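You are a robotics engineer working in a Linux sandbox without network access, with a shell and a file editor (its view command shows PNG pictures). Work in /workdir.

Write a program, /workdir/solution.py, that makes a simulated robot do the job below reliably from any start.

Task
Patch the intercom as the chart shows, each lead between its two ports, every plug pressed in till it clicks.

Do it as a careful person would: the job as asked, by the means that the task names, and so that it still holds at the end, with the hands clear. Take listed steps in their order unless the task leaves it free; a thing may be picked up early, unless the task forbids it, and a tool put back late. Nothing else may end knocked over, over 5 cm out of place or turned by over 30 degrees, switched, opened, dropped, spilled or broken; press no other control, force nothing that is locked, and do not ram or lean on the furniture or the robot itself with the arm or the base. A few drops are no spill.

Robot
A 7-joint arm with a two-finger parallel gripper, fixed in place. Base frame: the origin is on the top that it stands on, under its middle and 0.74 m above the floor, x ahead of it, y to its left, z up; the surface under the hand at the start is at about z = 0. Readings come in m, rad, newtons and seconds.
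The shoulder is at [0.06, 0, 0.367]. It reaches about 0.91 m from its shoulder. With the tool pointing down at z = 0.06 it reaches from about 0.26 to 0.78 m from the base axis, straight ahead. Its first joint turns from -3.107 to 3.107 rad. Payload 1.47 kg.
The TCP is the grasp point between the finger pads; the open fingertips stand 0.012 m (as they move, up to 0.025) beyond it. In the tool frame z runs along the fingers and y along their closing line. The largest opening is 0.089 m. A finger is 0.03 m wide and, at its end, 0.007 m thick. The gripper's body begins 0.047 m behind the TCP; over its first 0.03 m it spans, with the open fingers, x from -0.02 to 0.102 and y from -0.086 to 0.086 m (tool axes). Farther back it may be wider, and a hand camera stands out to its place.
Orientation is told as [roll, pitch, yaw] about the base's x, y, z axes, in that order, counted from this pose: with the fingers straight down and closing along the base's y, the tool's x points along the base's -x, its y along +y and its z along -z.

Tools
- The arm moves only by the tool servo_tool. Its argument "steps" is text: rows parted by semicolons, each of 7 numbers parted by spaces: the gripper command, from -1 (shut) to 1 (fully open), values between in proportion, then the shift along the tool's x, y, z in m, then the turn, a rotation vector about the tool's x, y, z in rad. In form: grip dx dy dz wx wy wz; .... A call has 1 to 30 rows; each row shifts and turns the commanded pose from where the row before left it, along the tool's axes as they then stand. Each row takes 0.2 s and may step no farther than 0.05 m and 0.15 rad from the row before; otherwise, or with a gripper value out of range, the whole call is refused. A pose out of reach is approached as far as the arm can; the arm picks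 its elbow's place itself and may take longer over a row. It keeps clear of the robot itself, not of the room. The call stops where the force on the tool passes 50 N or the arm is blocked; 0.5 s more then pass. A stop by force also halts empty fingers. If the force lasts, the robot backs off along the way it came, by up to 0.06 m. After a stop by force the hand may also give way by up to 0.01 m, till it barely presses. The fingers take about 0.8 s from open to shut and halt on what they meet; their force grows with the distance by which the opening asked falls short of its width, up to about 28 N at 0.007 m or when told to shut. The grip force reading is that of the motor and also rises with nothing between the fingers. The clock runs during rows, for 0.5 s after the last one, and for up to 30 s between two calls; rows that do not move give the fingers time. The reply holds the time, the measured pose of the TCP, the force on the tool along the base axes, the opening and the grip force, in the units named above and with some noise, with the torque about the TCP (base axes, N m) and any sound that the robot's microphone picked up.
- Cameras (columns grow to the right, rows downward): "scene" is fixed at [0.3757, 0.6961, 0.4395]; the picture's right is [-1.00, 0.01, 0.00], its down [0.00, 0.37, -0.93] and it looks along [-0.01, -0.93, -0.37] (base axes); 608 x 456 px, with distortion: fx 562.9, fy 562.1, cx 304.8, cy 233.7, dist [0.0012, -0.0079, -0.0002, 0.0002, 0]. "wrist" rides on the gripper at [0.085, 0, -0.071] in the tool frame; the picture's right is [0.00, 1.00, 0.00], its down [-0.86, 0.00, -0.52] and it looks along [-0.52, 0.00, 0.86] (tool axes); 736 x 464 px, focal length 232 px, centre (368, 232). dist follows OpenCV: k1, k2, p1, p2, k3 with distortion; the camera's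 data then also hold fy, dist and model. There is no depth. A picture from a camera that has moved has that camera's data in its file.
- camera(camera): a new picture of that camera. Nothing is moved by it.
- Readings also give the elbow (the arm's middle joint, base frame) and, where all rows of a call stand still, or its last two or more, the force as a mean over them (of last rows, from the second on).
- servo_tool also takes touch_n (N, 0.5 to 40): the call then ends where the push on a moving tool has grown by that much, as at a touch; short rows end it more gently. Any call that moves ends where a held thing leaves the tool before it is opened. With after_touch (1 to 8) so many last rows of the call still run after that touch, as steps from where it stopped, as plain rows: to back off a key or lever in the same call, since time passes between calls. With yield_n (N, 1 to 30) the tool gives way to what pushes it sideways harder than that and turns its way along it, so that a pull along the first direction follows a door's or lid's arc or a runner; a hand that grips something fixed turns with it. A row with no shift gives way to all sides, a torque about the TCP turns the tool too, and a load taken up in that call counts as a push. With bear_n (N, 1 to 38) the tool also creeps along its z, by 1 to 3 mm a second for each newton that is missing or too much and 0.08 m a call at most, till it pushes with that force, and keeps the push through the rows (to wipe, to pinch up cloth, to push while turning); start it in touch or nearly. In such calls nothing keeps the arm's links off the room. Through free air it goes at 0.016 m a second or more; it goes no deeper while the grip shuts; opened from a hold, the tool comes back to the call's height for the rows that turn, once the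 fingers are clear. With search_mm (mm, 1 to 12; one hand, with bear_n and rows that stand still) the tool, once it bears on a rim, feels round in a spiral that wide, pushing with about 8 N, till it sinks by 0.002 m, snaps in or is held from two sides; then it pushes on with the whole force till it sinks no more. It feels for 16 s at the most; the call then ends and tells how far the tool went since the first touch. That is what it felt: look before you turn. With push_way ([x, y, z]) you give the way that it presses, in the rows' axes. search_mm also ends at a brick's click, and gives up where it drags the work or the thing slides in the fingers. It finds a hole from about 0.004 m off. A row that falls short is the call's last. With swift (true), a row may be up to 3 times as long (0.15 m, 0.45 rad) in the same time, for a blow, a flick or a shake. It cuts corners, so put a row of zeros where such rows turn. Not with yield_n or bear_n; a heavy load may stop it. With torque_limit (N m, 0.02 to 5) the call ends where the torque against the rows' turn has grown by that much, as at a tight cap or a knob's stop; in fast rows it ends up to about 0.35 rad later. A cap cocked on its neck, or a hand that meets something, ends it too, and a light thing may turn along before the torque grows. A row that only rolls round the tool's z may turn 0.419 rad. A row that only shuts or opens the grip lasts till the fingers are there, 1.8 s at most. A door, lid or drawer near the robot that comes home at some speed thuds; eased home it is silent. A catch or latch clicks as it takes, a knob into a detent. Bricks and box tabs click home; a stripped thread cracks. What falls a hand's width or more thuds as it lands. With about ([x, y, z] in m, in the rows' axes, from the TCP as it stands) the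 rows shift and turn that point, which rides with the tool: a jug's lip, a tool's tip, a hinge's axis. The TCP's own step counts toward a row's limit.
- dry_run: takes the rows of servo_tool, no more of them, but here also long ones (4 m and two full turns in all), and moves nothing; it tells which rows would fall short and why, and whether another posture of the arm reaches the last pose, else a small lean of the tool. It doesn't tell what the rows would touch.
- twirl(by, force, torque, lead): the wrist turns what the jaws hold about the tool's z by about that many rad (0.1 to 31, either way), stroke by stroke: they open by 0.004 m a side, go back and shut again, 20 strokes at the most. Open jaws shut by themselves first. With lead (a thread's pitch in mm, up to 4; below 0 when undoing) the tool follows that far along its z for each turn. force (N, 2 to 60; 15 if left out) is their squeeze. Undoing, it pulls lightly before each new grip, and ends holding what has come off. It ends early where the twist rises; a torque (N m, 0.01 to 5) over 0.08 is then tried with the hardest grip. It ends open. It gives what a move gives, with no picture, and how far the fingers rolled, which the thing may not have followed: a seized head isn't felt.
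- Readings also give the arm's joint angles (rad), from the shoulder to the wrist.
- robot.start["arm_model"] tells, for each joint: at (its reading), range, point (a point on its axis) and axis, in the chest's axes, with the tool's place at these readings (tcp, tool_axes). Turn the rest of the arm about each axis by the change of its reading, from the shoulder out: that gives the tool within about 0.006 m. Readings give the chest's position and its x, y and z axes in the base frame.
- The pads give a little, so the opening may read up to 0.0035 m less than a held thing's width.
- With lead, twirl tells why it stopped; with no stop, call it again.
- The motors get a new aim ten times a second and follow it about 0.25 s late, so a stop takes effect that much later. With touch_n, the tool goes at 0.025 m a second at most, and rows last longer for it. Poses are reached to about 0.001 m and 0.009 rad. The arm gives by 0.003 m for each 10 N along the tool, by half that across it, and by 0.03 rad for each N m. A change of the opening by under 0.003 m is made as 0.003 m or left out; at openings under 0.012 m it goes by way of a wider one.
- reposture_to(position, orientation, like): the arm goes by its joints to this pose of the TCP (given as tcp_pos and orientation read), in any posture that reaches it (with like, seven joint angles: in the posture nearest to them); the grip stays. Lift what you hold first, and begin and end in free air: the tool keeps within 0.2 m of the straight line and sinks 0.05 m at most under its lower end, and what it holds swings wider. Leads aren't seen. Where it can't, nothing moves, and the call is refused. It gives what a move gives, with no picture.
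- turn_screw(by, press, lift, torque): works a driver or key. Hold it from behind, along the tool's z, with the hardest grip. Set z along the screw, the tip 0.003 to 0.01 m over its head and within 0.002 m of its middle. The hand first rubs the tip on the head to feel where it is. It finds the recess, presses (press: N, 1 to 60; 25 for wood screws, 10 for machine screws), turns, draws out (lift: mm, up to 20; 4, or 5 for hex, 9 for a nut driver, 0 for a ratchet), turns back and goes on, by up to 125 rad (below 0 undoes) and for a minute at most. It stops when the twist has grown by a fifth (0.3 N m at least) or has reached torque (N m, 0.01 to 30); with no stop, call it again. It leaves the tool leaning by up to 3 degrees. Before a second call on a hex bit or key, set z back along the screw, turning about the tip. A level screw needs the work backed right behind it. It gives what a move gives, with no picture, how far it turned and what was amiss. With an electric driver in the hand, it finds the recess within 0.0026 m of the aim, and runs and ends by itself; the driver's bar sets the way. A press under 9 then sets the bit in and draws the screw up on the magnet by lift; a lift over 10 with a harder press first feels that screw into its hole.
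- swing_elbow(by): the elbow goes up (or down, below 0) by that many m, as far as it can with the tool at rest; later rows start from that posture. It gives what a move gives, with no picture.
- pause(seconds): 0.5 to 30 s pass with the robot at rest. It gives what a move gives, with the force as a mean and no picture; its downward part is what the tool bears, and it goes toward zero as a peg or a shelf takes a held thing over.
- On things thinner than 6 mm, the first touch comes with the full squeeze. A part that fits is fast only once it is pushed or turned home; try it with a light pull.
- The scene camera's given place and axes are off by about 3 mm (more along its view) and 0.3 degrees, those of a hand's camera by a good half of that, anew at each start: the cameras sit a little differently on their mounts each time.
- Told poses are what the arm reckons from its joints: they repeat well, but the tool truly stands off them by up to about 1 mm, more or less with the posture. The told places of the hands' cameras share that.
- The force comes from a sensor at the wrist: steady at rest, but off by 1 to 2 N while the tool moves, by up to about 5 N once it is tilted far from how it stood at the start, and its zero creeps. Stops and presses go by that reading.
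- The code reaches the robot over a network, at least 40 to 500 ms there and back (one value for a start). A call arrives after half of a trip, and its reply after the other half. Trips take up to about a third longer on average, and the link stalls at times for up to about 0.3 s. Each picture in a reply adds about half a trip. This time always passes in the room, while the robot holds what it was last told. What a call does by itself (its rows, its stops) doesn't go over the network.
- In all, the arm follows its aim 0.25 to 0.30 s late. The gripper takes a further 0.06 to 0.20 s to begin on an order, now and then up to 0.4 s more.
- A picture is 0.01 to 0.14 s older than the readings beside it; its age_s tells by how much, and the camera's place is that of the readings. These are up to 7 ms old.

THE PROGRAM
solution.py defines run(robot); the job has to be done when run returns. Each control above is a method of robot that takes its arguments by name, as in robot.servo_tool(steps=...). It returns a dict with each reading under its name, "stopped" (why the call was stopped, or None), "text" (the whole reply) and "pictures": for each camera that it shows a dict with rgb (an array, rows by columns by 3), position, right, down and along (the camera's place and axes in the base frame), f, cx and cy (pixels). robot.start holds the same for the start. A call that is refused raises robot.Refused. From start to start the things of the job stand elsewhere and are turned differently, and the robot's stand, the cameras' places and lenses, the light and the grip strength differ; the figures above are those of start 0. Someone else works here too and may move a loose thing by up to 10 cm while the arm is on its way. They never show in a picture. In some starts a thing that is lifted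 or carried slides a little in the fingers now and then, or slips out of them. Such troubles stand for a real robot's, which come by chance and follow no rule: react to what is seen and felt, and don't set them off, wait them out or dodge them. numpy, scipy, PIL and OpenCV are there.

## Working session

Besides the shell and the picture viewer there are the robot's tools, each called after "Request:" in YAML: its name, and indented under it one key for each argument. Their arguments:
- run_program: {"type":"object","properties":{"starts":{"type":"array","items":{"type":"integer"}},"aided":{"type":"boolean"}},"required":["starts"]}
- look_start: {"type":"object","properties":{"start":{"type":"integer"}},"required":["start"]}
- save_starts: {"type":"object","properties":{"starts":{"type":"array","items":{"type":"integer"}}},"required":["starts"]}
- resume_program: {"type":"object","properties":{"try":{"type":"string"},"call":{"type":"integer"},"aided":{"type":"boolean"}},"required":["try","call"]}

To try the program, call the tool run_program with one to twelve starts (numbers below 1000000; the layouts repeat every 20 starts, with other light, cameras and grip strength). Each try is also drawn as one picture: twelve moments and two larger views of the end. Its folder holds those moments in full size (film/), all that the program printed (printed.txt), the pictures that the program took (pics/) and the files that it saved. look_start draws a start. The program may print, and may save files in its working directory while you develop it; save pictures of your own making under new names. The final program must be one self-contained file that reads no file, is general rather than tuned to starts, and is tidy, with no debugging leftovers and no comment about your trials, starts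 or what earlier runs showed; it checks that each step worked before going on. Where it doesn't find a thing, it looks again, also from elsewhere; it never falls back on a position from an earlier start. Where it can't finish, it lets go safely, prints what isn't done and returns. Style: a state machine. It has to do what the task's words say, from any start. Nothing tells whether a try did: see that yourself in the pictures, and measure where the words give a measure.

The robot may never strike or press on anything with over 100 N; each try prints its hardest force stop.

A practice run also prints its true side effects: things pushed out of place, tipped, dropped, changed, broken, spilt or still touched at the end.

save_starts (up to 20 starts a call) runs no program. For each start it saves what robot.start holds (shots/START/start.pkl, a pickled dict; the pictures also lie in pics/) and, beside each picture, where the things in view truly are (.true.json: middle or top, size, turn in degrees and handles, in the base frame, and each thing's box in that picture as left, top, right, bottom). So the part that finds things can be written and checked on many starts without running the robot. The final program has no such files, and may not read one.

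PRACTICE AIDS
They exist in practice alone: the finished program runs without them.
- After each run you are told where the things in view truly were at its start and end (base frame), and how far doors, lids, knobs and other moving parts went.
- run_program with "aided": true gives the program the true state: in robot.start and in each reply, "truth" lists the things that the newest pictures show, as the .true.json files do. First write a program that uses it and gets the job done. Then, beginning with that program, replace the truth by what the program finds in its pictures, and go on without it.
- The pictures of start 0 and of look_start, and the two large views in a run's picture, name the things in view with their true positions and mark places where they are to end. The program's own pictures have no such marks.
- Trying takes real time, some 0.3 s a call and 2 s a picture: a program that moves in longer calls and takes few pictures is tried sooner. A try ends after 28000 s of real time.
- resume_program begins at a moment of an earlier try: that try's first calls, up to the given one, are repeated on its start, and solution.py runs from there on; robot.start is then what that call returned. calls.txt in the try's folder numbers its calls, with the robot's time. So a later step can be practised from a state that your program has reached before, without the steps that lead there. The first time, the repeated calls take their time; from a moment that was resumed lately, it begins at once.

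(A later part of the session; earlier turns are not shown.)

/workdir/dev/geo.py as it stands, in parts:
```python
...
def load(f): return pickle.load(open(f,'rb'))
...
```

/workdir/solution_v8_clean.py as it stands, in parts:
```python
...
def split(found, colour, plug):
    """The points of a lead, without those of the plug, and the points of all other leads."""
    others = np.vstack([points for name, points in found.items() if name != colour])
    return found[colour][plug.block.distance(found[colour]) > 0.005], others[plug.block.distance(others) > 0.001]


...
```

```bash
cd /workdir && awk '{print $1,$2,$4}' runs/040_start300/calls.txt | tail -150 | awk '{printf "%s:%s:%s ", $1,$2,substr($3,1,3)} END {print ""}'; ls runs/040_start300/pics | grep png | tail -12; cat src/d_site.py | sed -n 1,214p
```

```text
779:1531.7:ser 780:1532.5:ser 781:1538.3:ser 782:1540.2:ser 783:1541.4:rep 784:1542.6:ser 785:1547.5:ser 786:1549.9:ser 787:1551.5:ser 788:1552.3:ser 789:1558.0:ser 790:1560.0:ser 791:1566.8:rep 792:1568.0:ser 793:1572.8:ser 794:1574.8:ser 795:1578.2:ser 796:1579.1:ser 797:1584.7:ser 798:1586.3:ser 799:1587.3:rep 800:1588.6:ser 801:1593.2:ser 802:1594.0:ser 803:1598.2:ser 804:1600.1:ser 805:1606.9:rep 806:1608.1:ser 807:1613.2:ser 808:1615.8:ser 809:1617.5:ser 810:1618.3:ser 811:1624.2:ser 812:1625.8:ser 813:1626.9:rep 814:1628.2:ser 815:1633.0:ser 816:1635.4:ser 817:1637.1:ser 818:1637.9:ser 819:1643.5:ser 820:1645.3:ser 821:1648.8:rep 822:1650.0:ser 823:1654.0:ser 824:1656.3:ser 825:1659.3:ser 826:1660.1:ser 827:1664.4:ser 828:1665.9:ser 829:1666.8:rep 830:1668.3:ser 831:1672.3:ser 832:1674.8:ser 833:1677.3:ser 834:1678.1:ser 835:1682.7:ser 836:1684.3:ser 837:1687.7:rep 838:1688.9:ser 839:1693.2:ser 840:1695.4:ser 841:1699.0:ser 842:1699.8:ser 843:1704.4:ser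 844:1706.2:ser 845:1708.0:rep 846:1709.5:ser 847:1713.3:ser 848:1715.9:ser 849:1718.2:ser 850:1719.0:ser 851:1723.6:ser 852:1725.3:ser 853:1728.3:rep 854:1729.8:ser 855:1733.8:ser 856:1735.3:ser 857:1736.1:ser 858:1740.2:ser 859:1741.8:ser 860:1742.9:rep 861:1744.2:ser 862:1747.8:ser 863:1748.7:ser 864:1751.7:ser 865:1753.4:ser 866:1754.3:rep 867:1755.6:ser 868:1759.5:ser 869:1760.3:ser 870:1763.5:ser 871:1765.3:ser 872:1766.2:rep 873:1767.5:ser 874:1771.5:ser 875:1773.7:ser 876:1777.4:ser 877:1778.3:ser 878:1782.5:ser 879:1784.1:ser 880:1785.3:rep 881:1786.5:ser 882:1790.6:ser 883:1793.0:ser 884:1795.8:ser 885:1796.6:ser 886:1801.1:ser 887:1802.7:ser 888:1805.3:rep 889:1806.6:ser 890:1810.6:ser 891:1812.3:ser 892:1813.2:ser 893:1817.2:ser 894:1819.0:ser 895:1819.9:rep 896:1821.1:ser 897:1825.2:ser 898:1827.6:ser 899:1830.0:ser 900:1830.9:ser 901:1835.5:ser 902:1837.3:ser 903:1838.5:rep 904:1839.7:ser 905:1843.8:ser 906:1846.0:ser 907:1849.2:ser 908:1850.0:ser 909:1854.2:ser 910:1856.1:ser 911:1857.0:rep 912:1858.2:ser 913:1862.2:ser 914:1864.7:ser 915:1867.2:ser 916:1868.0:ser 917:1872.7:ser 918:1873.9:ser 919:1875.2:rep 920:1875.2:cam 921:1877.2:rep 922:1877.3:cam 923:1879.1:rep 924:1879.2:cam 925:1881.5:rep 926:1881.6:cam 927:1882.5:ser 928:1887.2:ser 
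706_wrist.png
708_wrist.png
710_wrist.png
715_wrist.png
747_wrist.png
797_wrist.png
799_wrist.png
801_wrist.png
803_wrist.png
995_wrist.png
997_wrist.png
999_wrist.png
# -------------------------------------------------------------------------------- the two port boxes

ROW_SPACING = 0.14
PORT_OFFSETS = np.array([0.10, 0.05, 0.0, -0.05, -0.10])


class Box(Block):
    """A port box. Its x points away from the robot, its y along the row of ports to the left."""

    def __init__(self, pose, name):
        depth, self.height = {"room": (0.09, 0.030), "exchange": (0.10, 0.055)}[name]
        super().__init__([pose[0], pose[1], self.height / 2], turn(pose[2] * UP), [depth / 2, 0.135, self.height / 2])
        self.pose, self.name = np.array(pose, float), name
        self.ports = self.point([[0, y, self.height / 2] for y in PORT_OFFSETS])

    def lid(self, view, image, cell, reach):
        """The top as seen from above, far side up, `reach` (along x, y) either way from its middle."""
        size = tuple(2 * int(round(r / cell)) + 1 for r in reach[::-1])
        corner = self.point([reach[0], reach[1], self.height / 2])
        return view.flatten(image, corner, -cell * self.axes[:, 1], -cell * self.axes[:, 0], size)


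def placed(poses, points):
    """Points given in a frame on the table, for each row (x, y, yaw) of poses of that frame."""
    c, s = np.cos(poses[:, 2:3]), np.sin(poses[:, 2:3])
    x, y, z = np.asarray(points, float).T
    return np.stack([poses[:, :1] + c * x - s * y, poses[:, 1:2] + s * x + c * y, z + 0 * c], -1)


def find_boxes(views):
    """Rough poses of the pale box and the dark one behind it, told by the row of holes, or None."""
    cell, size, corner = 0.003, (380, 560), np.array([-0.3, -0.84, 0.03])
    plane = (corner, cell * heading(0), cell * heading(np.pi / 2), size)
    levels = [np.log(view.grey + 8) for view in views]
    seen = np.array([view.flatten(view.clear, *plane) > 0.99 for view in views])
    flat = np.array([view.flatten(level, *plane) for view, level in zip(views, levels)])
    dips = np.array([cv2.morphologyEx(image, cv2.MORPH_BLACKHAT, np.ones((7, 7))) for image in flat])
    share = (seen / np.maximum(seen.sum(0), 1)).astype(np.float32)
    dip = cv2.GaussianBlur((np.minimum(dips, 0.9) * share).sum(0), (0, 0), 1.0)
    level = cv2.blur((flat * share).sum(0), (11, 11))

    yaws, scores = np.radians(np.arange(-120, 121, 2)), []
    for yaw in yaws:
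        def moved(image, deep, offsets):
            shifts = [-(deep * heading(yaw) + along * heading(yaw + np.pi / 2))[:2] / cell for along in offsets]
            return np.array([cv2.warpAffine(image, np.column_stack([np.eye(2), shift]), size) for shift in shifts])

        row = moved(dip, 0, PORT_OFFSETS)
        labels = moved(dip, -0.02, PORT_OFFSETS).mean(0)
        blank = moved(dip, 0, PORT_OFFSETS[1:] + 0.025).mean(0) + moved(dip, 0.02, PORT_OFFSETS[1:]).mean(0)
        darker = level - moved(level, ROW_SPACING, PORT_OFFSETS[1:4]).mean(0)
        scores.append(row.mean(0) + row.min(0) + np.minimum(labels, 0.2) - blank + 0.2 * np.clip(darker, -1, 0.7))
    scores, peaks = np.array(scores), []
    for _ in range(8):
        peaks.append(np.unravel_index(np.argmax(scores), scores.shape))
        scores[tuple(slice(max(i - 4, 0), i + 5) for i in peaks[-1])] = -np.inf

    around = np.array([[0, 0], [.002, .003], [-.002, -.003], [.002, -.003], [-.002, .003],
                       [.009, 0], [-.008, 0], [0, .011], [0, -.011], [.008, .008], [.008, -.008]])
    spots = np.array([[dx, y + dy, 0.03] for y in PORT_OFFSETS for dx, dy in around])

    def holes(poses):
        points, total, count = placed(poses, spots), 0, 0
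        for view, level in zip(views, levels):
            value = view.sample(level, points).reshape(len(poses), 5, -1)
            seen = view.sample(view.clear, points).reshape(len(poses), 5, -1).min(-1) > 0.99
            contrast = (value[..., 5:].mean(-1) + value[..., 5:].min(-1)) / 2 - value[..., :5].mean(-1)
            total, count = total + seen * np.clip(contrast, 0, 1.2), count + seen
        contrast = total / np.maximum(count, 1)
        return (contrast.mean(-1) + contrast.min(-1)) / 2

    fits = [best_of(holes, [corner[0] + col * cell, corner[1] + row * cell, yaws[k]], [.002, .002, .015], 5)
            for k, row, col in peaks]
    pose, contrast = max(fits, key=lambda fit: fit[1])
    if contrast < 0.3:
        return None
    return [Box(pose, "room"), Box(pose + ROW_SPACING * heading(pose[2]), "exchange")]


def sight_holes(view, box):
    """Pixels at which the view shows the box's holes, by port."""
    cell, reach, search = 0.0004, (0.016, 0.12), 15
    x, y = np.meshgrid(np.arange(-25, 26) * cell, np.arange(-20, 21) * cell)
    hole = ramp(0.0063 - np.abs(x), cell) * ramp(0.0044 - np.abs(y), cell)
    rim = ramp(0.0071 - np.abs(x), cell) * ramp(0.0052 - np.abs(y), cell) - hole
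    drawn = 1 - hole - 0.45 * rim if box.name == "room" else rim - 0.1 * hole
    drawn = cv2.GaussianBlur(drawn.astype(np.float32), (0, 0), 2.0)
    lid, clear = (box.lid(view, image, cell, reach) for image in (view.grey, view.clear))
    likeness = cv2.copyMakeBorder(cv2.matchTemplate(lid, drawn, cv2.TM_CCOEFF_NORMED), 20, 20, 25, 25, cv2.BORDER_CONSTANT)
    found = {}
    for port, offset in enumerate(PORT_OFFSETS):
        top, left = round(reach[0] / cell) - search, round((reach[1] - offset) / cell) - search
        window = likeness[top:top + 2 * search + 1, left:left + 2 * search + 1]
        row, col = np.unravel_index(np.argmax(window), window.shape)
        inside = 0 < row < 2 * search and 0 < col < 2 * search
        if inside and window[row, col] > 0.6 and clear[top + row, left + col] > 0.99:
            down, right = (np.array([row, col]) - search) + [
                (b - a) / (2 * (2 * m - a - b) + 1e-9) for a, m, b in (window[row - 1:row + 2, col], window[row, col - 1:col + 2])]
            found[port] = view.project(box.point([-down * cell, offset - right * cell, box.height / 2]))[0]
    return found


def survey_boxes(views, boxes):
    """Fits both boxes and the camera's seat on its mount to the holes; None if they do not tally."""
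    names, mount = [box.name for box in boxes], np.zeros(6)
    for _ in range(2):
        sights = [(view, b, port, pixel) for view in views for b, box in enumerate(boxes)
                  for port, pixel in sight_holes(view, box).items()]
        if len({(b, port) for _, b, port, _ in sights}) < 10:
            return None
        start = np.concatenate([mount] + [box.pose for box in boxes])

        def misses(values):
            fitted = [Box(pose, name) for pose, name in zip(values[6:].reshape(2, 3), names)]
            for view in views:
                view.remount(values[:6])
            pixels = [(view.project(fitted[b].ports[port])[0] - pixel) / 0.3 for view, b, port, pixel in sights]
            return np.concatenate(pixels + [values[:3] / 0.002, values[3:6] / 0.004])

        fit = least_squares(misses, start, loss="soft_l1", x_scale=0.001)
        mount, boxes = fit.x[:6], [Box(pose, name) for pose, name in zip(fit.x[6:].reshape(2, 3), names)]
        if np.median(np.abs(misses(fit.x))) > 2.5:
            return None
    return boxes, mount


# --------------------------------------------------------------------------------------- the chart

CHART_LEAN = np.radians(30)
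CHART_ROWS = 0.201 - 0.0445 * np.arange(5)
CHART_PLUGS = (0.124, -0.058)
CHART_LABELS = {"exchange": 0.164, "room": -0.094}


def on_chart(left, up):
    """A point of the chart's face, in a frame at the middle of its lower edge."""
    return [up * np.sin(CHART_LEAN), left, up * np.cos(CHART_LEAN)]


CHART_MARKS = np.array([on_chart(left, up) for up in CHART_ROWS for left in CHART_PLUGS])


def chart_match(views, poses):
    """How well the plugs drawn on a chart at each pose fall on colour, and their borders beside it."""
    inner = [on_chart(left, up) for left in (-.006, .006) for up in (-.004, .004)]
    outer = [on_chart(left, up) for left, up in ((0, .013), (0, -.013), (.014, .007), (-.014, -.007))]
    points = placed(poses, (CHART_MARKS[:, None] + (inner + outer)).reshape(-1, 3))
    face = placed(poses * [0, 0, 1], [[-np.cos(CHART_LEAN), 0, np.sin(CHART_LEAN)]])
    total, count = 0, 0
    for view in views:
        colour = view.sample(view.coloured, points).reshape(len(poses), -1, 2, 4).mean(-1)
        facing = np.clip((unit(view.position - points[:, ::8]) * face).sum(-1) / 0.6, 0, 1) ** 2
        seen = facing * view.sample(view.clear, points[:, ::8])
        total, count = total + (seen * (colour[..., 0] - colour[..., 1])).sum(1), count + seen.sum(1)
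    return total / np.maximum(count, 7)


def find_chart(views, exchange):
    """Pose (x, y, yaw) of the chart behind the exchange, or None."""
    tries = grid(np.arange(0.03, 0.26, 0.008), np.arange(-0.3, 0.3, 0.016), np.radians(np.arange(-32, 33, 4)))
    poses = np.column_stack([exchange.point(tries * [1, 1, 0])[:, :2], exchange.pose[2] + tries[:, 2]])
    middles = placed(poses, CHART_MARKS)
    rough = sum(view.sample(cv2.blur(view.coloured, (7, 7)), middles).sum(1) for view in views)
    pose, match = best_of(lambda rows: chart_match(views, rows), poses[np.argsort(-rough)[:200]], [.005, .005, .03])
    return pose if match > 0.45 else None


def glyphs(views, middle, right, up, size):
    """The ink of the character printed round `middle`, as the three sharpest views of it show it, brought to one size."""
    cell, pixels, found = size / 32, 60, []
    plane = (middle + (up - right) * cell * pixels / 2, right * cell, -up * cell, (pixels, pixels))
    for view in views:
        here, *beside = view.project(middle + size * np.array([0 * up, up, right]))[0]
        sharpness = np.linalg.svd(np.array(beside) - here)[1][-1]
        covered = (view.flatten(view.clear, *plane) < 0.5) | (view.flatten(view.coloured, *plane) > 0.7)
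        if sharpness > 9 and covered[12:-12, 14:-14].mean() < 0.01:
            patch = view.flatten(view.grey, *plane)
            patch[covered] = np.median(patch[~covered])
            inks = [cv2.morphologyEx(patch, kind, np.ones((15, 15))) for kind in (cv2.MORPH_BLACKHAT, cv2.MORPH_TOPHAT)]
            ink = inks[int(patch[~covered].mean() > np.median(patch))]
            found.append((sharpness, cv2.GaussianBlur(ink, (0, 0), np.sqrt(max(5 - (26 / sharpness) ** 2, 0.3)))))
    return [ink for _, ink in sorted(found, key=lambda entry: -entry[0])[:3]]


def likeness(written, label):
    """How alike two characters are, each given by some pictures of it; zero if one has none."""
    return max((cv2.matchTemplate(cv2.resize(a, (size, size)), b[10:-10, 12:-12], cv2.TM_CCOEFF_NORMED).max()
                for a in written for b in label for size in (56, 58, 60, 62, 64)), default=0)


def read_chart(views, pose, boxes):
    """For each colour the port in either box whose label the chart gives; None if in doubt.

    Of a box's five labels four must plainly match, and any two must match clearly worse when swapped."""
    marks = placed(pose[None], CHART_MARKS)
    strength = np.array([sum(view.sample(view.colour[name], marks) for view in views).reshape(5, -1).sum(1)
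                         for name in COLOURS])
    _, row_of = linear_sum_assignment(-strength)
    if (strength.argmax(0)[row_of] != np.arange(5)).any():
        return None
    axes, wiring = turn(pose[2] * UP), {name: [] for name in COLOURS}
    for box in boxes:
        labels = [glyphs(views, port - 0.022 * box.axes[:, 0], -box.axes[:, 1], box.axes[:, 0], 0.017) for port in box.ports]
        places = placed(pose[None], [on_chart(CHART_LABELS[box.name], up + 0.007) for up in CHART_ROWS])[0]
        written = [glyphs(views, place, -axes[:, 1], axes @ on_chart(0, 1), 0.026) for place in places]
        table = np.array([[likeness(character, label) for label in labels] for character in written])
        ports = linear_sum_assignment(-table)[1]
        best, crossed = np.diag(table[:, ports]), table[:, ports] + table[:, ports].T
        if np.sort(best)[1] < 0.9 or (best[:, None] + best - crossed)[np.triu_indices(5, 1)].min() < 0.12:
            return None
        for name, row in zip(COLOURS, row_of):
            wiring[name].append(int(ports[row]))
    return wiring
```

View /workdir/runs/040_start300/film.png

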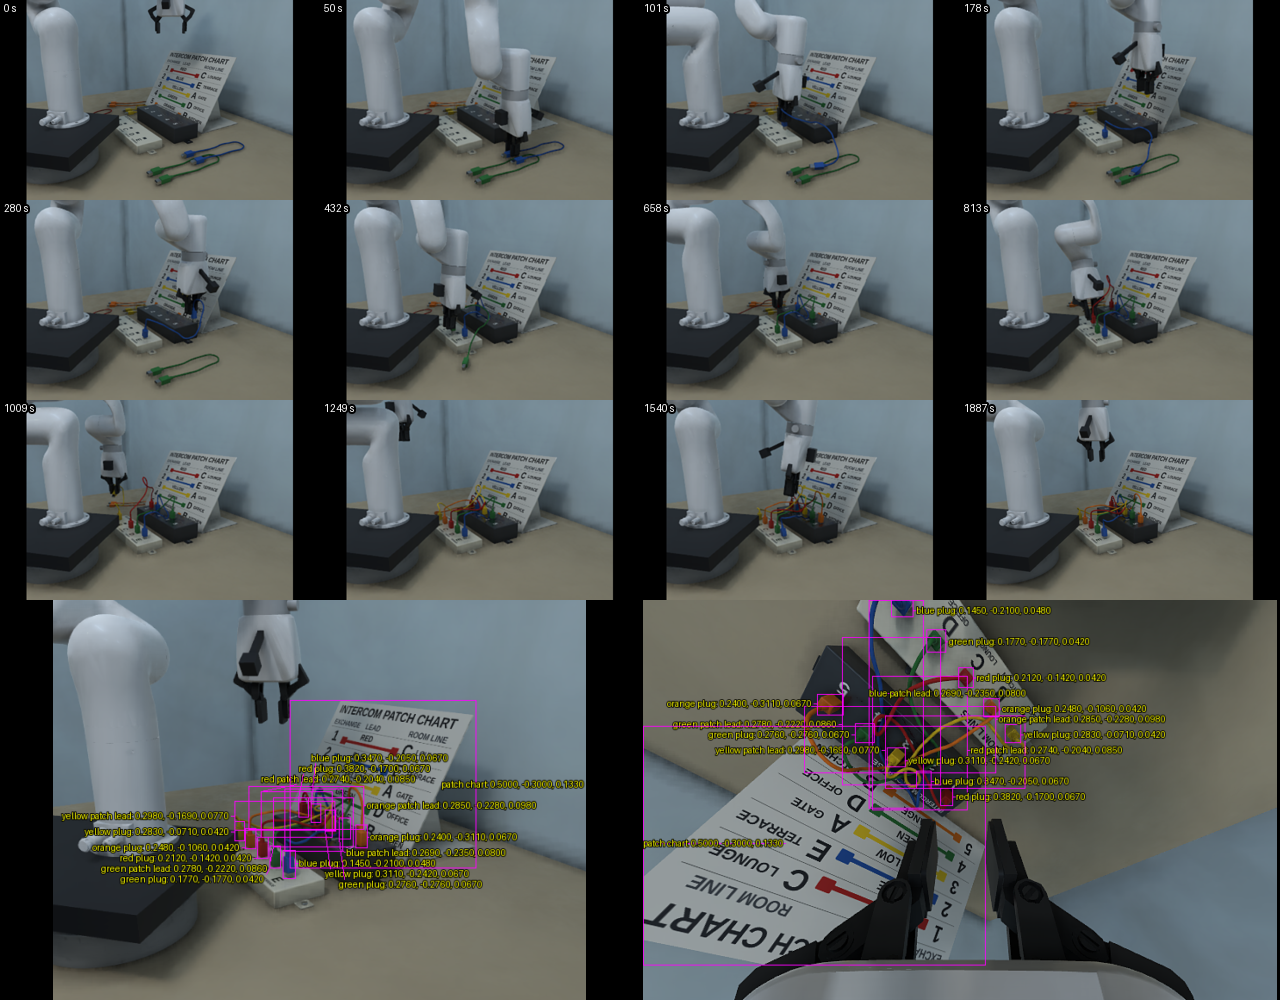

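```bash
cd /workdir && cat > dev/crop300.py <<'E'
import json,glob,cv2,numpy as np,sys
run=sys.argv[1]; P=np.array(eval(sys.argv[2])); lo=int(sys.argv[3]) if len(sys.argv)>3 else 0
tiles=[]
for f in sorted(glob.glob(f'runs/{run}/pics/*_wrist.json')):
    n=int(f.split('/')[-1].split('_')[0])
    if n<lo: continue
    d=json.load(open(f)); 
    v=P-np.array(d['position']); z=v@np.array(d['along'])
    if z<0.05 or np.linalg.norm(v)>0.36: continue
    u=d['cx']+d['f']*(v@np.array(d['right']))/z; w=d['cy']+d['f']*(v@np.array(d['down']))/z
    if not(20<u<716 and 20<w<444): continue
    im=cv2.imread(f.replace('.json','.png')); r=max(12,int(d['f']*0.035/z))
    M=np.array([[80/r,0,80-80/r*u],[0,80/r,80-80/r*w]])
    t=cv2.warpAffine(im,M,(160,160),flags=cv2.INTER_CUBIC); t=cv2.convertScaleAbs(t,alpha=1.6)
    cv2.putText(t,str(n),(2,14),0,0.5,(255,255,255),1); tiles.append(t)
while len(tiles)%8: tiles.append(np.zeros((160,160,3),np.uint8))
cv2.imwrite('dev/v.png',np.vstack([np.hstack(tiles[i:i+8]) for i in range(0,len(tiles),8)])); print(len(tiles))
E
python dev/crop300.py 040_start300 "[0.1415,-0.2125,0.042]" 60; cat runs/040_start300/pics/999_wrist.json | head -c 600; grep -n camera runs/040_start300/calls.txt | awk '{printf "%s:%s ", $1,$2}'
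```

```text
40
{"position": [0.1497, -0.2571, 0.2371], "right": [-0.5096, 0.8604, 0.0001], "down": [0.5334, 0.3159, 0.7847], "along": [0.6751, 0.3999, -0.6199], "f": 232.1, "cx": 368.0, "cy": 232.0, "age_s": 0.029}2:2:3.7 4:4:5.5 6:6:7.5 8:8:9.5 13:13:21.3 15:15:22.9 17:17:27.5 19:19:29.8 21:21:32.7 23:23:35.3 25:25:38.0 27:27:44.5 56:56:92.9 62:62:101.2 101:101:178.2 103:103:180.7 105:105:183.4 108:108:191.2 159:159:293.4 165:165:302.0 186:186:351.9 189:189:357.0 191:191:359.8 195:195:371.0 222:222:427.5 228:228:436.2 245:245:470.6 247:247:473.4 249:249:476.3 252:252:482.4 281:281:539.1 287:287:549.2 293:293:559.6 297:297:565.8 319:319:610.7 321:321:612.9 323:323:615.3 327:327:625.8 354:354:682.7 379:379:727.3 381:381:729.1 383:383:732.0 386:386:740.0 414:414:802.6 420:420:810.9 438:438:845.1 440:440:847.4 442:442:849.1 445:445:858.4 476:476:917.3 480:480:923.4 506:506:975.1 508:508:976.4 510:510:978.4 512:512:984.3 515:515:992.1 541:541:1046.9 547:547:1056.3 553:553:1065.0 580:580:1118.1 582:582:1120.0 584:584:1122.5 586:586:1129.1 616:616:1189.8 620:620:1195.7 626:626:1205.2 645:645:1238.2 647:647:1240.0 649:649:1243.0 653:653:1254.2 684:684:1319.8 733:733:1400.1 735:735:1406.0 737:737:1408.2 739:739:1409.9 920:920:1875.2 922:922:1877.3 924:924:1879.2 926:926:1881.6 
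```

View /workdir/dev/v.png

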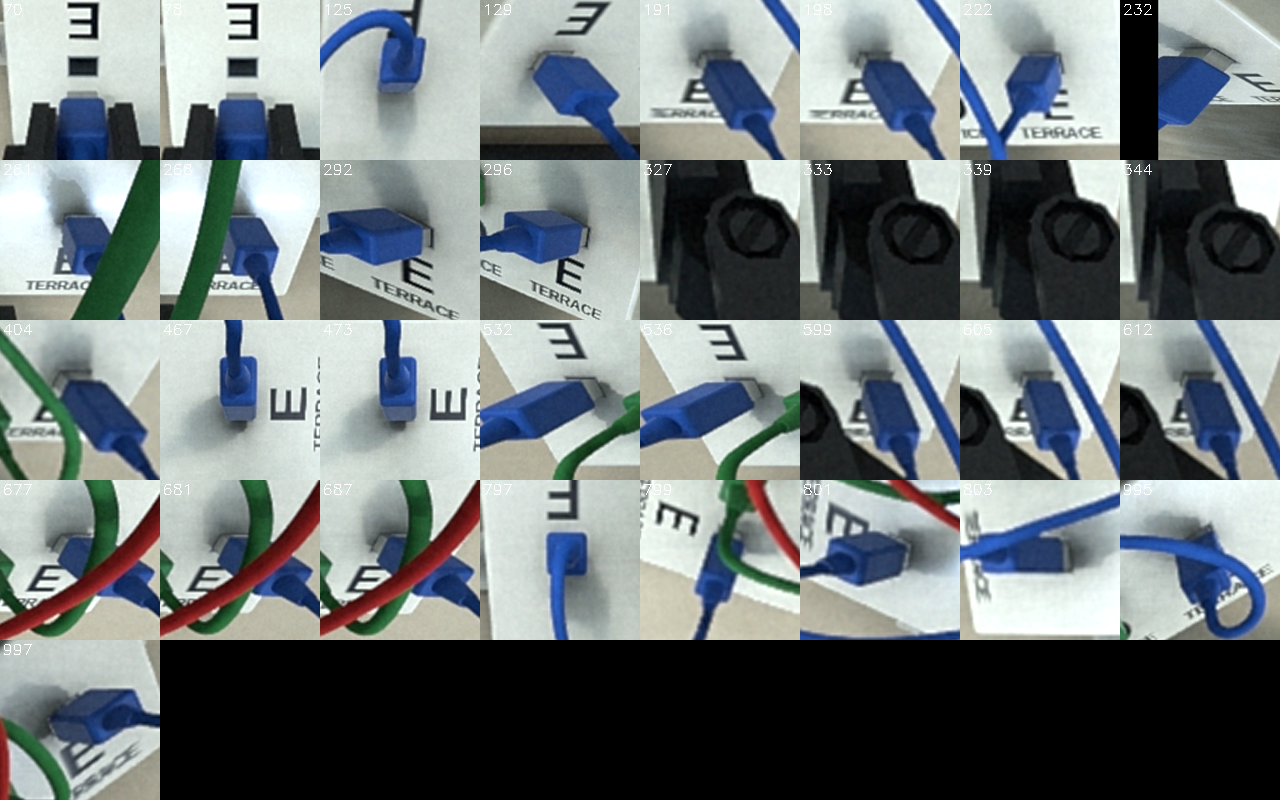

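```bash
cd /workdir && cat src/e_room.py; grep -n "def shoulder_presses" -A45 src/g_plans.py; grep -n "def shift_seen" -A28 src/f_plugs.py; grep -n "def seated_plug" -A10 src/*.py
```

```text
# ------------------------------------------------------------------------- what the hand must avoid

STAND = [Block([-0.105, 0.043, 0.085], np.eye(3), [0.245, 0.174, 0.015]),
         Block([0.03, 0, 0.035], np.eye(3), [0.11, 0.08, 0.035])]
WALL_BEHIND = 0.33
LOOKING_OPENING = 0.03
CABLE_LENGTH = 0.30
# Half sizes of the space over the boxes that cables take: most of them, and their standing loops too.
CABLES, LOOPS = (0.13, 0.16, 0.115), (0.15, 0.2, 0.17)
# High postures for detours; a joint given as nan goes on as it would without the detour.
DRAWN_IN = np.array([np.nan, -0.49, 0, 2.46, 0, 1.17, np.nan])
UPPER_ARM_UPRIGHT = np.array([np.nan, 0, np.nan, 1.9, 0, 1.2, np.nan])


class Site:
    """The table and what stands on it, as far as it is known."""

    def __init__(self, chain):
        self.chain, self.boxes, self.chart = chain, [], None
        self.seated = {}

    def chart_blocks(self):
        if self.chart is None:
            return []
        foot, axes = self.chart * [1, 1, 0], turn(self.chart[2] * UP)
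        return [Block(foot + axes @ on_chart(0, 0.152), axes @ turn([0, CHART_LEAN, 0]), [0.002, 0.21, 0.153]),
                Block(foot + axes @ [0.097, 0, 0], axes, [0.097, 0.21, 0.003])]

    def opaque(self):
        return self.boxes + STAND + self.chart_blocks()[:1]

    def first_hit(self, origin, rays):
        """How far along each ray it meets the table or something opaque."""
        table = origin[2] / np.maximum(-rays[:, 2], 1e-3)
        return np.minimum.reduce([table] + [block.entry(origin, rays) for block in self.opaque()])

    def hidden(self, origin, points, slack):
        """Whether something opaque stands before each point, by more than the slack."""
        distance, rays = np.linalg.norm(points - origin, axis=1), unit(points - origin)
        return np.any([block.entry(origin, rays) < distance - slack for block in self.opaque()], 0)

    def seated_blocks(self, colour=None):
        return [Block(self.boxes[b].ports[port], self.boxes[b].axes, [0.007, 0.008, 0.038])
                for (b, port), lead in self.seated.items() if colour in (None, lead)]

    def tall_things(self):
        """Blocks that the arm's links could touch, each with a margin."""
        if self.chart is None:
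            return [(Block([0, 0, 0], np.eye(3), [2, 2, 0.27]), 0)]
        exchange = self.boxes[1]
        wall = Block(exchange.point([WALL_BEHIND + 0.2, 0, 0]), exchange.axes, [0.2, 1.5, 1.5])
        return [(self.chart_blocks()[0], 0.007), (wall, 0.005)]

    def obstacles(self, above=None):
        """Blocks with margins; with `above`, also that space over the boxes and a layer over the table."""
        found = self.tall_things() + [(block, 0.003) for block in STAND + self.chart_blocks()[1:]]
        found.append((Block(self.chain.foot + 0.27 * UP, np.eye(3), [0, 0, 0.15]), 0.066))
        for box in self.boxes:
            found += [(box, 0), (Block(box.middle * [1, 1, 0], box.axes, [0.012, 0.156, 0.007]), 0)]
        found += [(block, 0) for block in self.seated_blocks()]
        if above:
            found.append((Block([0, 0, 0], np.eye(3), [2, 2, 0.04]), 0))
            if self.boxes:
                found.append((Block(self.between_boxes(), self.boxes[0].axes, above if self.seated else (*CABLES[:2], 0.065)), 0))
        return found

    def between_boxes(self):
        return (self.boxes[0].middle + self.boxes[1].middle) / 2 * [1, 1, 0]

    def clearance(self, positions, tools, cloud, above=None):
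        """For each pose of the tool, how much room is left beyond the margins."""
        local, margins = cloud
        points = positions[:, None] + local @ tools.transpose(0, 2, 1)
        room = (points[..., 2] - np.maximum(margins - 0.002, 0)).min(1) + 0.0003
        for block, margin in self.obstacles(above):
            near = block.distance(points[:, ::8]).min(1) < margin + 0.09
            if near.any():
                room[near] = np.minimum(room[near], (block.distance(points[near]) - margins).min(1) - margin)
        return room

    def links_clear(self, joints, spare):
        """Whether the forearm and the wrist keep off everything, for rows of the joints' places."""
        links = np.stack([joints[:, 5], joints[:, 6], (joints[:, 3] + 2 * joints[:, 5]) / 3], 1)
        return np.all([block.distance(links).min(1) > min(margin, 0.035) + spare for block, margin in self.obstacles()], 0)

    def reachable(self, positions, tools, spare=0.04):
        """Whether the arm reaches each pose with its links clear, and its joint angles there."""
        angles, room, joints = self.chain.inverse(positions, tools)
        return (room > spare) & self.links_clear(joints, 0.06), angles

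    def levels(self, pose, cloud, above=CABLES):
        """The heights, from the pose's own up, at which the hand over it is clear of the cables."""
        heights = pose[0][2] + np.arange(0, 0.3, 0.01)
        positions = np.array([[*pose[0][:2], height] for height in heights])
        return heights[self.clearance(positions, np.tile(pose[1], (len(heights), 1, 1)), cloud, above) > -0.001]

    def swing_is_clear(self, postures, cloud, above=CABLES):
        """Whether nothing is in the way of the joints going evenly from each posture to the next."""
        angles = np.vstack([np.linspace(a, b, 2 + int(np.abs((b - a) * [3, 3, 2, 2, 1, 1, 1]).max() / 0.15))
                            for a, b in zip(postures, postures[1:])])
        positions, tools, joints, _ = self.chain.forward(angles)
        allowed = min(self.clearance(positions[:1], tools[:1], cloud)[0], 0) - 0.006
        return self.links_clear(joints[1:], 0.045).all() and self.clearance(positions, tools, cloud, above).min() > allowed

    def swing(self, start, goal, above):
        """Postures that take the empty hand from a posture to a pose or to over it, and where they end; or None."""
        cloud = hand_cloud(LOOKING_OPENING)
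        poses = [at_height(goal, height) for height in self.levels(goal, cloud, above)[:17:4]]
        good, ends = self.reachable(*stacked(poses), 0.02) if poses else ([], [])
        detours = [(), ((DRAWN_IN, 0.5),), ((DRAWN_IN, 0), (DRAWN_IN, 1)), ((UPPER_ARM_UPRIGHT, 0),)]
        for _, index, number in sorted((index + 2.5 * number, index, number) for index in np.flatnonzero(good) for number in range(4)):
            postures = [np.where(np.isnan(shape), start + t * (ends[index] - start), shape) for shape, t in detours[number]]
            if self.swing_is_clear([start, *postures, ends[index]], cloud, above):
                return [*postures, ends[index]], poses[index]
        return None

    def crossing(self, start, goal, sweep, bulge):
        """Poses along an arc round the robot, with the hand turning by `sweep`."""
        (a, a_axes), (b, b_axes), foot = start, goal, self.chain.foot
        yaws = yaw_of(a_axes), yaw_of(b_axes)
        leans = [turn_between(pointing_down(yaw), axes) for yaw, axes in zip(yaws, (a_axes, b_axes))]
        polar = np.array([[np.linalg.norm((p - foot)[:2]), bearing(p - foot), p[2]] for p in (a, b)])
        count = 2 + int(max((np.linalg.norm(b - a) + 2 * abs(bulge)) / 0.03, abs(sweep) / 0.125,
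                            np.linalg.norm(leans[1] - leans[0]) / 0.125))
        poses = []
        for t in np.linspace(0, 1, count)[1:]:
            radius, angle, z = polar[0] + t * (polar[1] - polar[0])
            poses.append((foot + (radius + bulge * np.sin(np.pi * t)) * heading(angle) + z * UP,
                          pointing_down(yaws[0] + t * sweep) @ turn(leans[0] + t * (leans[1] - leans[0]))))
        return poses

    def carriage(self, start, goal, cloud, last_joint, tether, extra_height, above):
        """Poses that take what is held up from start and across to over the goal without a touch, or None.

        A tether (a point and a length) keeps the way low where a cable would be drawn taut."""
        def reined(pose):
            if tether is None:
                return pose
            spare = max(tether[1], np.linalg.norm(lifted[0] - tether[0])) ** 2 - np.sum((pose[0] - tether[0])[:2] ** 2)
            return at_height(pose, min(pose[0][2], tether[0][2] + np.sqrt(spare) if spare > 0 else 0))

        short, lifted = wrap(yaw_of(goal[1]) - yaw_of(start[1])), at_height(start, start[0][2] + 0.03)
        upright = start[0], pointing_down(yaw_of(start[1]))
        ways = grid((0, 0.03, 0.06, 0.1, 0.15, 0.22), (short, short - np.copysign(2 * np.pi, short)), (0, 0.06, -0.08), (0, 1))
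        lowest = [self.levels(pose, cloud)[:1] for pose in (upright, start, goal)]
        for more, sweep, bulge, leaning in ways[np.argsort(np.abs(ways) @ [1, 0.01, 0.5, 0.07])]:
            if not len(lowest[int(leaning)]) or not len(lowest[2]):
                continue
            heights = np.array([max(lowest[int(leaning)][0], lifted[0][2]), lowest[2][0]]) + extra_height
            heights = np.maximum(heights, heights.min() + more)
            top = at_height(start if leaning else upright, heights[0])
            rise = self.crossing(lifted, reined(top), 0, 0)
            across = [reined(pose) for pose in self.crossing(top, at_height(goal, heights[1]), sweep, bulge)]
            if self.clearance(*stacked(across), cloud, above).min() < -0.003 or self.clearance(*stacked(rise), cloud).min() < -0.003:
                continue
            good, angles = self.reachable(*stacked(rise + across), -0.09)
            if good.all() and np.abs(np.diff(angles[:, 6], prepend=last_joint)).max() < 2.5:
                return [lifted] + rise + across
        return None

    def viewpoints(self, target, distance, half_size, now, earlier=(), toward=None, yaw=None):
        """Poses of the tool from which the camera sees the target past the fingers, the best first."""
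        yaw, free = (yaw_of(now[1]), True) if yaw is None else (yaw, False)
        options = grid(np.radians(np.arange(0, 360, 30)), np.radians([36, 24, 8]),
                       yaw + np.radians([0, -30, 30, -60, 60, -90, 90, -135, 135, 180]), [1, 1.15, 1.35, 1.6, 2])
        azimuth, off, yaws, factor = options.T
        sight = np.column_stack([np.sin(off) * np.cos(yaw + azimuth), np.sin(off) * np.sin(yaw + azimuth), np.cos(off)])
        ahead = np.arctan2(-sight[:, 0] * np.cos(yaws) - sight[:, 1] * np.sin(yaws), sight[:, 2])
        leeway = np.maximum(0.4 - half_size / (distance * factor), 0)
        lean = np.clip(0, -ahead - 0.19 - leeway, -ahead - 0.19 + leeway)
        tools = turn(yaws[:, None] * UP) @ turn(lean[:, None] * [0, 1, 0]) @ pointing_down(0)
        cameras = target + sight * distance * factor[:, None]
        positions = cameras - tools @ [0.085, 0, -0.071]
        cost = 1.5 * (factor - 1) + 0.3 * np.abs(yaws - yaw) + 0.3 * np.abs(lean) - 0.6 * off
        cost += 0.5 * np.linalg.norm(positions - now[0], axis=1)
        cost += 0.1 * free * np.abs(self.chain.roll(positions, tools) - self.chain.roll(*now))
        for position in earlier:
            cost += 2.0 * np.maximum(0, 1 - np.arccos(np.clip(sight @ unit(position - target), -1, 1))) ** 2
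        if toward is not None:
            cost += 3.0 * np.linalg.norm(sight - toward, axis=1)
        for block in self.opaque():
            cost += 2.0 * np.isfinite(block.entry(target + 0.006 * sight, sight))
        cloud, order = hand_cloud(LOOKING_OPENING), np.argsort(cost)
        for chunk in np.array_split(order, len(order) // 60):
            chunk = chunk[self.clearance(positions[chunk], tools[chunk], cloud, LOOPS) > 0]
            if len(chunk):
                for index in chunk[self.reachable(positions[chunk], tools[chunk], 0.12)[0]]:
                    yield positions[index], tools[index]


169:def shoulder_presses(site, key, cables):
170-    """Poses at which an edge of the shut fingertips lies on a shoulder of a plug that is home, each with its cost.
171-
172-    Best is a corner that is free of cables, with the camera away from the other box and the hand not leaning over the plug."""
173-    box, plug, without = site.boxes[key[0]], seated_plug(site, key), copy.copy(site)
174-    without.seated = {other: colour for other, colour in site.seated.items() if other != key}
175-    top, inward = plug.middle + BODY_HALF[2] * UP, unit(site.between_boxes() - box.middle * [1, 1, 0])
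176-    options = []
177-    for yaw, edge, lean in grid(box.pose[2] + np.arange(8) * np.pi / 4, range(4), (0, -0.15, 0.15, -0.3, 0.3, -0.42, 0.42)):
178-        (front, side), axes = np.round(heading(edge * np.pi / 2)[:2]), pointing_down(yaw, lean)
179-        toward, over, under = front * heading(yaw) + side * axes[:, 1], max(front * lean, 0), max(-front * lean, 0)
180-        spot = top - (0.005 + 0.01 * over) * toward + 0.004 * under * UP
181-        press = Grasp(spot - axes @ [(front or np.sign(lean)) * FINGER_HALF_WIDTH, side * FINGER_THICKNESS, SHUT_REACH], axes, 0)
182-        press.spot = spot
183-        cost = 1.5 * abs(lean) + 5 * over + (0.4 + 10 * over) * abs(np.cos(2 * (yaw - box.pose[2]))) + 0.3 * heading(yaw) @ inward
184-        options.append((cost + 0.05 * abs(site.chain.roll(*press.pose)) + in_the_way(press, cables[:0], cables), press))
185-    return practicable(without, options)
186-
187-
188-def seating_pose(site, key, grip, yaw):
189-    """The tool's pose at which the held plug is home in a port."""
190-    axes = pointing_down(yaw, grip.slant)
191-    return seated_plug(site, key).origin - axes @ grip.plug().origin, axes
192-
193-
194-def seatings(site, key, grip, slants=UPRIGHT_SLANTS):
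195-    """The (slant, yaw) at which the hand can bring a plug home in a port, the most upright first."""
196-    yaws = site.boxes[key[0]].pose[2] + np.array([0, np.pi]) + (0 if grip.wide else np.pi / 2)
197-    options = list(itertools.product(slants, yaws))
198-    positions, tools = stacked(seating_pose(site, key, grip.at(slant), yaw) for slant, yaw in options)
199-    good = np.all([site.clearance(positions + up * UP, tools, hand_cloud(0.024)) >= 0 for up in (0, 0.03, 0.07)], 0)
200-    for up in (-0.006, 0.04, 0.12):
201-        good &= site.reachable(positions + up * UP, tools, 0.03)[0]
202-    return list(itertools.compress(options, good))
203-
204-
205-class Pivot:
206-    """A place on a box's wall against which the hand turns the plug in its fingers, from one slant to another.
207-
208-    The hand leans over the box while the plug would otherwise meet the wall too squarely; `last` is the plug's angle
209-    to the wall in the end."""
210-
211-    def __init__(self, spot, inward, first, goal, last):
212-        self.spot, self.inward, self.side = spot, inward, np.sign(first - goal)
213-        first, goal = self.side * first, self.side * goal
214-        self.slants = goal, max(first - 0.4, goal + 0.1)
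226:def shift_seen(views, colour, plug, site, ways):
227-    """How far along the given ways the views show the plug from where it should be; None if it is not there."""
228-    def visible(view, points):
229-        return view.pick(view.clear, points) * ~site.hidden(view.position, points, 0.012)
230-
231-    def moved(amounts):
232-        return Plug(plug.origin + amounts @ ways, plug.axes)
233-
234-    patches = [Patch(view, colour, plug.middle, 0.0009, visible) for view in views]
235-    _, amounts = refined(lambda row: np.concatenate([patch.misses(moved(row)) for patch in patches] + [row / 0.003]),
236-                         np.zeros(len(ways)), [0.001] * len(ways))
237-    area, gain = np.sum([patch.support(moved(amounts)) for patch in patches], 0)
238-    return amounts if gain >= 0.05 * area else None
239-
240-
241-def clutter(views, site, plugs, around, reach, top):
242-    """By colour, the points round a place at which the views show leads besides the given plugs.
243-
244-    What a pixel shows is put as low as the views allow, so that their rays do not meet in empty air."""
245-    steps = np.arange(-reach, reach, 0.003)
246-    points = around * [1, 1, 0] + grid(steps, steps, np.arange(0.002, top, 0.003))
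247-    kept = np.all([block.distance(points) > 0 for block in site.opaque()] + [site.chart_blocks()[0].distance(points) > 0.008], 0)
248-    points, denials = points[kept], np.zeros(kept.sum(), int)
249-    for view in views:
250-        empty = view.pick(view.clear * (cv2.dilate(view.coloured, np.ones((3, 3))) < 0.45), points) > 0
251-        empty[empty] = ~site.hidden(view.position, points[empty], 0.002)
252-        kept = denials + empty <= len(views) // 6
253-        points, denials = points[kept], (denials + empty)[kept]
254-    shown = np.array([[view.pick(cv2.dilate(view.colour[name], np.ones((3, 3))), points) > 0.45 for name in COLOURS] for view in views])
src/g_plans.py:164:def seated_plug(site, key):
src/g_plans.py-165-    box = site.boxes[key[0]]
src/g_plans.py-166-    return Plug(box.ports[key[1]] + SEATED_GAP * UP, np.column_stack([box.axes[:, 1], box.axes[:, 0], -UP]))
src/g_plans.py-167-
src/g_plans.py-168-
src/g_plans.py-169-def shoulder_presses(site, key, cables):
src/g_plans.py-170-    """Poses at which an edge of the shut fingertips lies on a shoulder of a plug that is home, each with its cost.
src/g_plans.py-171-
src/g_plans.py-172-    Best is a corner that is free of cables, with the camera away from the other box and the hand not leaning over the plug."""
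src/g_plans.py-173-    box, plug, without = site.boxes[key[0]], seated_plug(site, key), copy.copy(site)
src/g_plans.py-174-    without.seated = {other: colour for other, colour in site.seated.items() if other != key}
```

```bash
cd /workdir && awk '{print $1,$2,$4}' runs/040_start300/calls.txt | sed -n 54,104p | awk '{printf "%s:%s:%s ", $1,$2,substr($3,1,3)} END {print ""}'; cat dev/lg.py; cat dev/build.sh; PEEK=0 sh dev/mk.sh 9000 1; cat src/c_view.py | sed -n 1,79p
```

```text
54:91.8:ser 55:92.8:ser 56:92.9:cam 57:95.3:ser 58:97.2:ser 59:98.3:ser 60:99.7:ser 61:101.1:ser 62:101.2:cam 63:103.6:ser 64:105.7:ser 65:106.7:ser 66:108.2:ser 67:109.4:ser 68:111.0:ser 69:128.2:ser 70:129.6:ser 71:131.1:ser 72:132.2:ser 73:134.2:ser 74:135.1:ser 75:136.2:ser 76:137.0:ser 77:137.9:ser 78:139.0:ser 79:139.8:ser 80:140.7:ser 81:141.9:ser 82:143.0:ser 83:143.8:ser 84:144.8:ser 85:146.0:ser 86:147.1:ser 87:147.9:ser 88:148.7:ser 89:150.6:ser 90:157.3:ser 91:158.3:ser 92:160.2:ser 93:161.0:ser 94:167.6:ser 95:169.1:ser 96:170.6:ser 97:172.9:rep 98:174.5:rep 99:176.3:rep 100:178.1:rep 101:178.2:cam 102:180.6:rep 103:180.7:cam 104:183.3:rep 
import sys,re,glob
# lg.py run from_call to_call [v]
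d=glob.glob(f'/workdir/runs/{sys.argv[1]}')[0]; a=int(sys.argv[2]) if len(sys.argv)>2 else 0; b=int(sys.argv[3]) if len(sys.argv)>3 else 1e9; v=len(sys.argv)>4
call=0; out=''; nr=0; pics=[]
for l in open(d+'/log.txt'):
    l=l.rstrip(); m=re.search(r'#(\d+) ',l) or re.search(r' call (\d+)',l)
    if m: call=int(m.group(1))
    if not a<=call<=b: continue
    l=re.sub(r'np\.float\d\d|array|, dtype=float32','',l); l=re.sub(r'\s+',' ',l).replace('[ ','[').replace(' ]',']')
    l=l.replace('the force on the tool changed by as much as was asked','TOUCH').replace('stopped in row','row').replace('it sank and bears again, or is held from two sides','SANK').replace("'touch_n': ",'T').replace('servo_ ','')
    l=re.sub(r'; the? ?c?o?m?m?.*?( snap| thud| click|$)',r'\1',l)
    if 'no route' in l: nr+=1; last=l; continue
    if nr: print('  ',last,'x',nr); nr=0
    if l.startswith(' pic'): 
        pics.append(l[5:8]); continue
    if l.startswith('== CHOOSE'): continue
    if l.startswith(' #') and not v and not ('row' in l or 'thud' in l): continue
    print((('['+','.join(pics)+']') if pics else '')+l[:230]); pics=[]
#!/bin/sh
cat /workdir/src/[a-y]_*.py "$@" > /workdir/solution.py && python3 -c "import ast;ast.parse(open('/workdir/solution.py').read())"
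# ---------------------------------------------------------------------------------------- pictures

# Hue (degrees), the hue's leeway and the saturation from which a pixel counts as of that colour.
COLOURS = {"red": (356, 15, 0.40), "orange": (23, 12, 0.46), "yellow": (49, 14, 0.44),
           "green": (135, 45, 0.27), "blue": (222, 22, 0.40)}


def ramp(value, width):
    return np.clip(0.5 + value / width, 0, 1)


class View:
    """One picture of the wrist camera."""

    def __init__(self, picture, tcp, axes, opening):
        self.rgb = np.asarray(picture["rgb"])[..., :3].astype(np.float32)
        self.grey = self.rgb.mean(-1)
        self.f, self.centre = picture["f"], np.array([picture["cx"], picture["cy"]])
        self.told_position = np.array(picture["position"], float)
        self.told_axes = Rotation.from_matrix(np.array([picture[k] for k in ("right", "down", "along")]).T).as_matrix()
        self.tcp, self.tool = tcp, axes
        self.remount(np.zeros(6))
        covered = np.zeros(self.grey.shape, np.uint8)
        for part in hand_parts(opening)[:7]:
            pixels, depth = self.project(tcp + part @ axes.T)
            pixels = pixels[depth > 0.008]
            cv2.fillConvexPoly(covered, cv2.convexHull(np.clip(pixels, -4000, 4000).astype(np.int32)), 1)
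        self.hand = covered
        self.clear = 1 - cv2.dilate(covered, np.ones((13, 13), np.uint8)).astype(np.float32)

    def remount(self, mount):
        """Corrects the told pose by the camera's shift and turn on its mount."""
        self.position = self.told_position + self.told_axes @ mount[:3]
        self.axes = self.told_axes @ turn(mount[3:])

    def project(self, points):
        local = (points - self.position) @ self.axes
        depth = local[..., 2]
        return self.centre + self.f * local[..., :2] / np.maximum(depth, 1e-3)[..., None], depth

    def rays(self, pixels):
        plane = (np.asarray(pixels, float) - self.centre) / self.f
        return np.concatenate([plane, np.ones_like(plane[..., :1])], -1) @ self.axes.T

    def sample(self, image, points):
        """Values of an image at an array (rows, columns, 3) of points; zero outside of it."""
        pixels = np.clip(self.project(points)[0], -10, 5000).astype(np.float32)
        return cv2.remap(image, pixels, None, cv2.INTER_LINEAR)

    def pick(self, image, points):
        """Values of an image at the pixels nearest to any number of points; zero outside of it."""
        pixels, depth = self.project(points)
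        column, row = np.clip(np.round(pixels) + 1, 0, np.array(image.shape[::-1]) + 1).astype(int).T
        return np.pad(image, 1)[row, column] * (depth > 0.01)

    def flatten(self, image, corner, column_step, row_step, size):
        """The image as it lies on a plane: pixel (column, row) is at corner plus so many steps."""
        lens = np.array([[self.f, 0, self.centre[0]], [0, self.f, self.centre[1]], [0, 0, 1]])
        mapping = lens @ self.axes.T @ np.column_stack([column_step, row_step, corner - self.position])
        flat = cv2.warpPerspective(image, mapping, size, flags=cv2.INTER_LINEAR | cv2.WARP_INVERSE_MAP)
        flat[mapping[2, 0] * np.arange(size[0]) + mapping[2, 1] * np.arange(size[1])[:, None] + mapping[2, 2] < 0.01] = 0
        return flat

    def sort_colours(self, white):
        """Works out how much each pixel is of each lead's colour."""
        balanced = cv2.GaussianBlur(self.rgb, (0, 0), 0.6) * (white.mean() / white).astype(np.float32)
        hue, saturation, value = cv2.split(cv2.cvtColor(balanced, cv2.COLOR_RGB2HSV))
        saturation = saturation * value / (value + 10)
        self.colour = {}
        for name, (middle, leeway, least) in COLOURS.items():
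            off = np.abs((hue - middle + 180) % 360 - 180)
            self.colour[name] = ramp(leeway - off, 6) * ramp(saturation - least, 0.24) * ramp(value - 16, 12)
        self.coloured = np.maximum.reduce(list(self.colour.values()))

    def blank(self, image, block):
        """Clears an image of this view's size where a block shows."""
        cv2.fillConvexPoly(image, cv2.convexHull(self.project(block.corners())[0].astype(np.int32)), 0)
```

Request:
run_program:
  starts: [300]
  aided: true

```text
start 300: the program ran to its end; ended at 134 s after 75 calls; force stops 0; side effects: none; picture: runs/041_start300/film.png
truly, at the start (base frame, m): red patch lead middle [0.39, 0.085, 0.003]; red plug middle [0.29, 0.147, 0.007], turned -111.0 degrees; red plug middle [0.275, 0.107, 0.007], turned -111.0 degrees; blue patch lead middle [0.176, -0.455, 0.004]; blue plug middle [0.113, -0.355, 0.007], turned -136.0 degrees; blue plug middle [0.082, -0.387, 0.007], turned -140.0 degrees; yellow patch lead middle [0.501, -0.109, 0.003]; yellow plug middle [0.466, -0.034, 0.007], turned -144.0 degrees; yellow plug middle [0.432, -0.059, 0.007], turned -144.0 degrees; green patch lead middle [0.067, -0.379, 0.003]; green plug middle [0.001, -0.283, 0.007], turned -135.0 degrees; green plug middle [-0.029, -0.312, 0.007], turned -135.0 degrees; orange patch lead middle [0.583, -0.032, 0.003]; orange plug middle [0.556, 0.077, 0.007], turned -165.0 degrees; orange plug middle [0.515, 0.066, 0.007], turned -165.0 degrees; patch chart middle [0.5, -0.3, 0.133], turned -135.0 degrees
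truly, at the end (base frame, m): red patch lead middle [0.39, 0.085, 0.003]; red plug middle [0.29, 0.147, 0.007], turned -111.0 degrees; red plug middle [0.275, 0.107, 0.007], turned -111.0 degrees; blue patch lead middle [0.136, -0.3, 0.05]; blue plug middle [0.14, -0.212, 0.042], turned 45.0 degrees; blue plug middle [0.013, -0.33, 0.007], turned -103.0 degrees; yellow patch lead middle [0.501, -0.109, 0.003]; yellow plug middle [0.466, -0.034, 0.007], turned -144.0 degrees; yellow plug middle [0.432, -0.059, 0.007], turned -144.0 degrees; green patch lead middle [0.066, -0.379, 0.003]; green plug middle [0.001, -0.283, 0.007], turned -135.0 degrees; green plug middle [-0.031, -0.313, 0.007], turned -138.0 degrees; orange patch lead middle [0.583, -0.032, 0.003]; orange plug middle [0.556, 0.077, 0.007], turned -165.0 degrees; orange plug middle [0.515, 0.066, 0.007], turned -165.0 degrees
BMC B0:+ | seated 1 t 134 real 136 Counter({'snap': 1})
```

```bash
cd /workdir && cat > solution.py <<'E'
def run(robot):
    s=robot.start
    print({k:s.get(k) for k in ('time','tcp_pos','orientation','wrist_force','torque','gripper_width','stopped','heard','joint angles')})
    r=robot.camera(camera='wrist')
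    print([(t['centre'],t['tilt'],t['yaw']) for t in r.get('truth',[]) if t['name']=='blue plug'])
E
```

```text
(no output)
```

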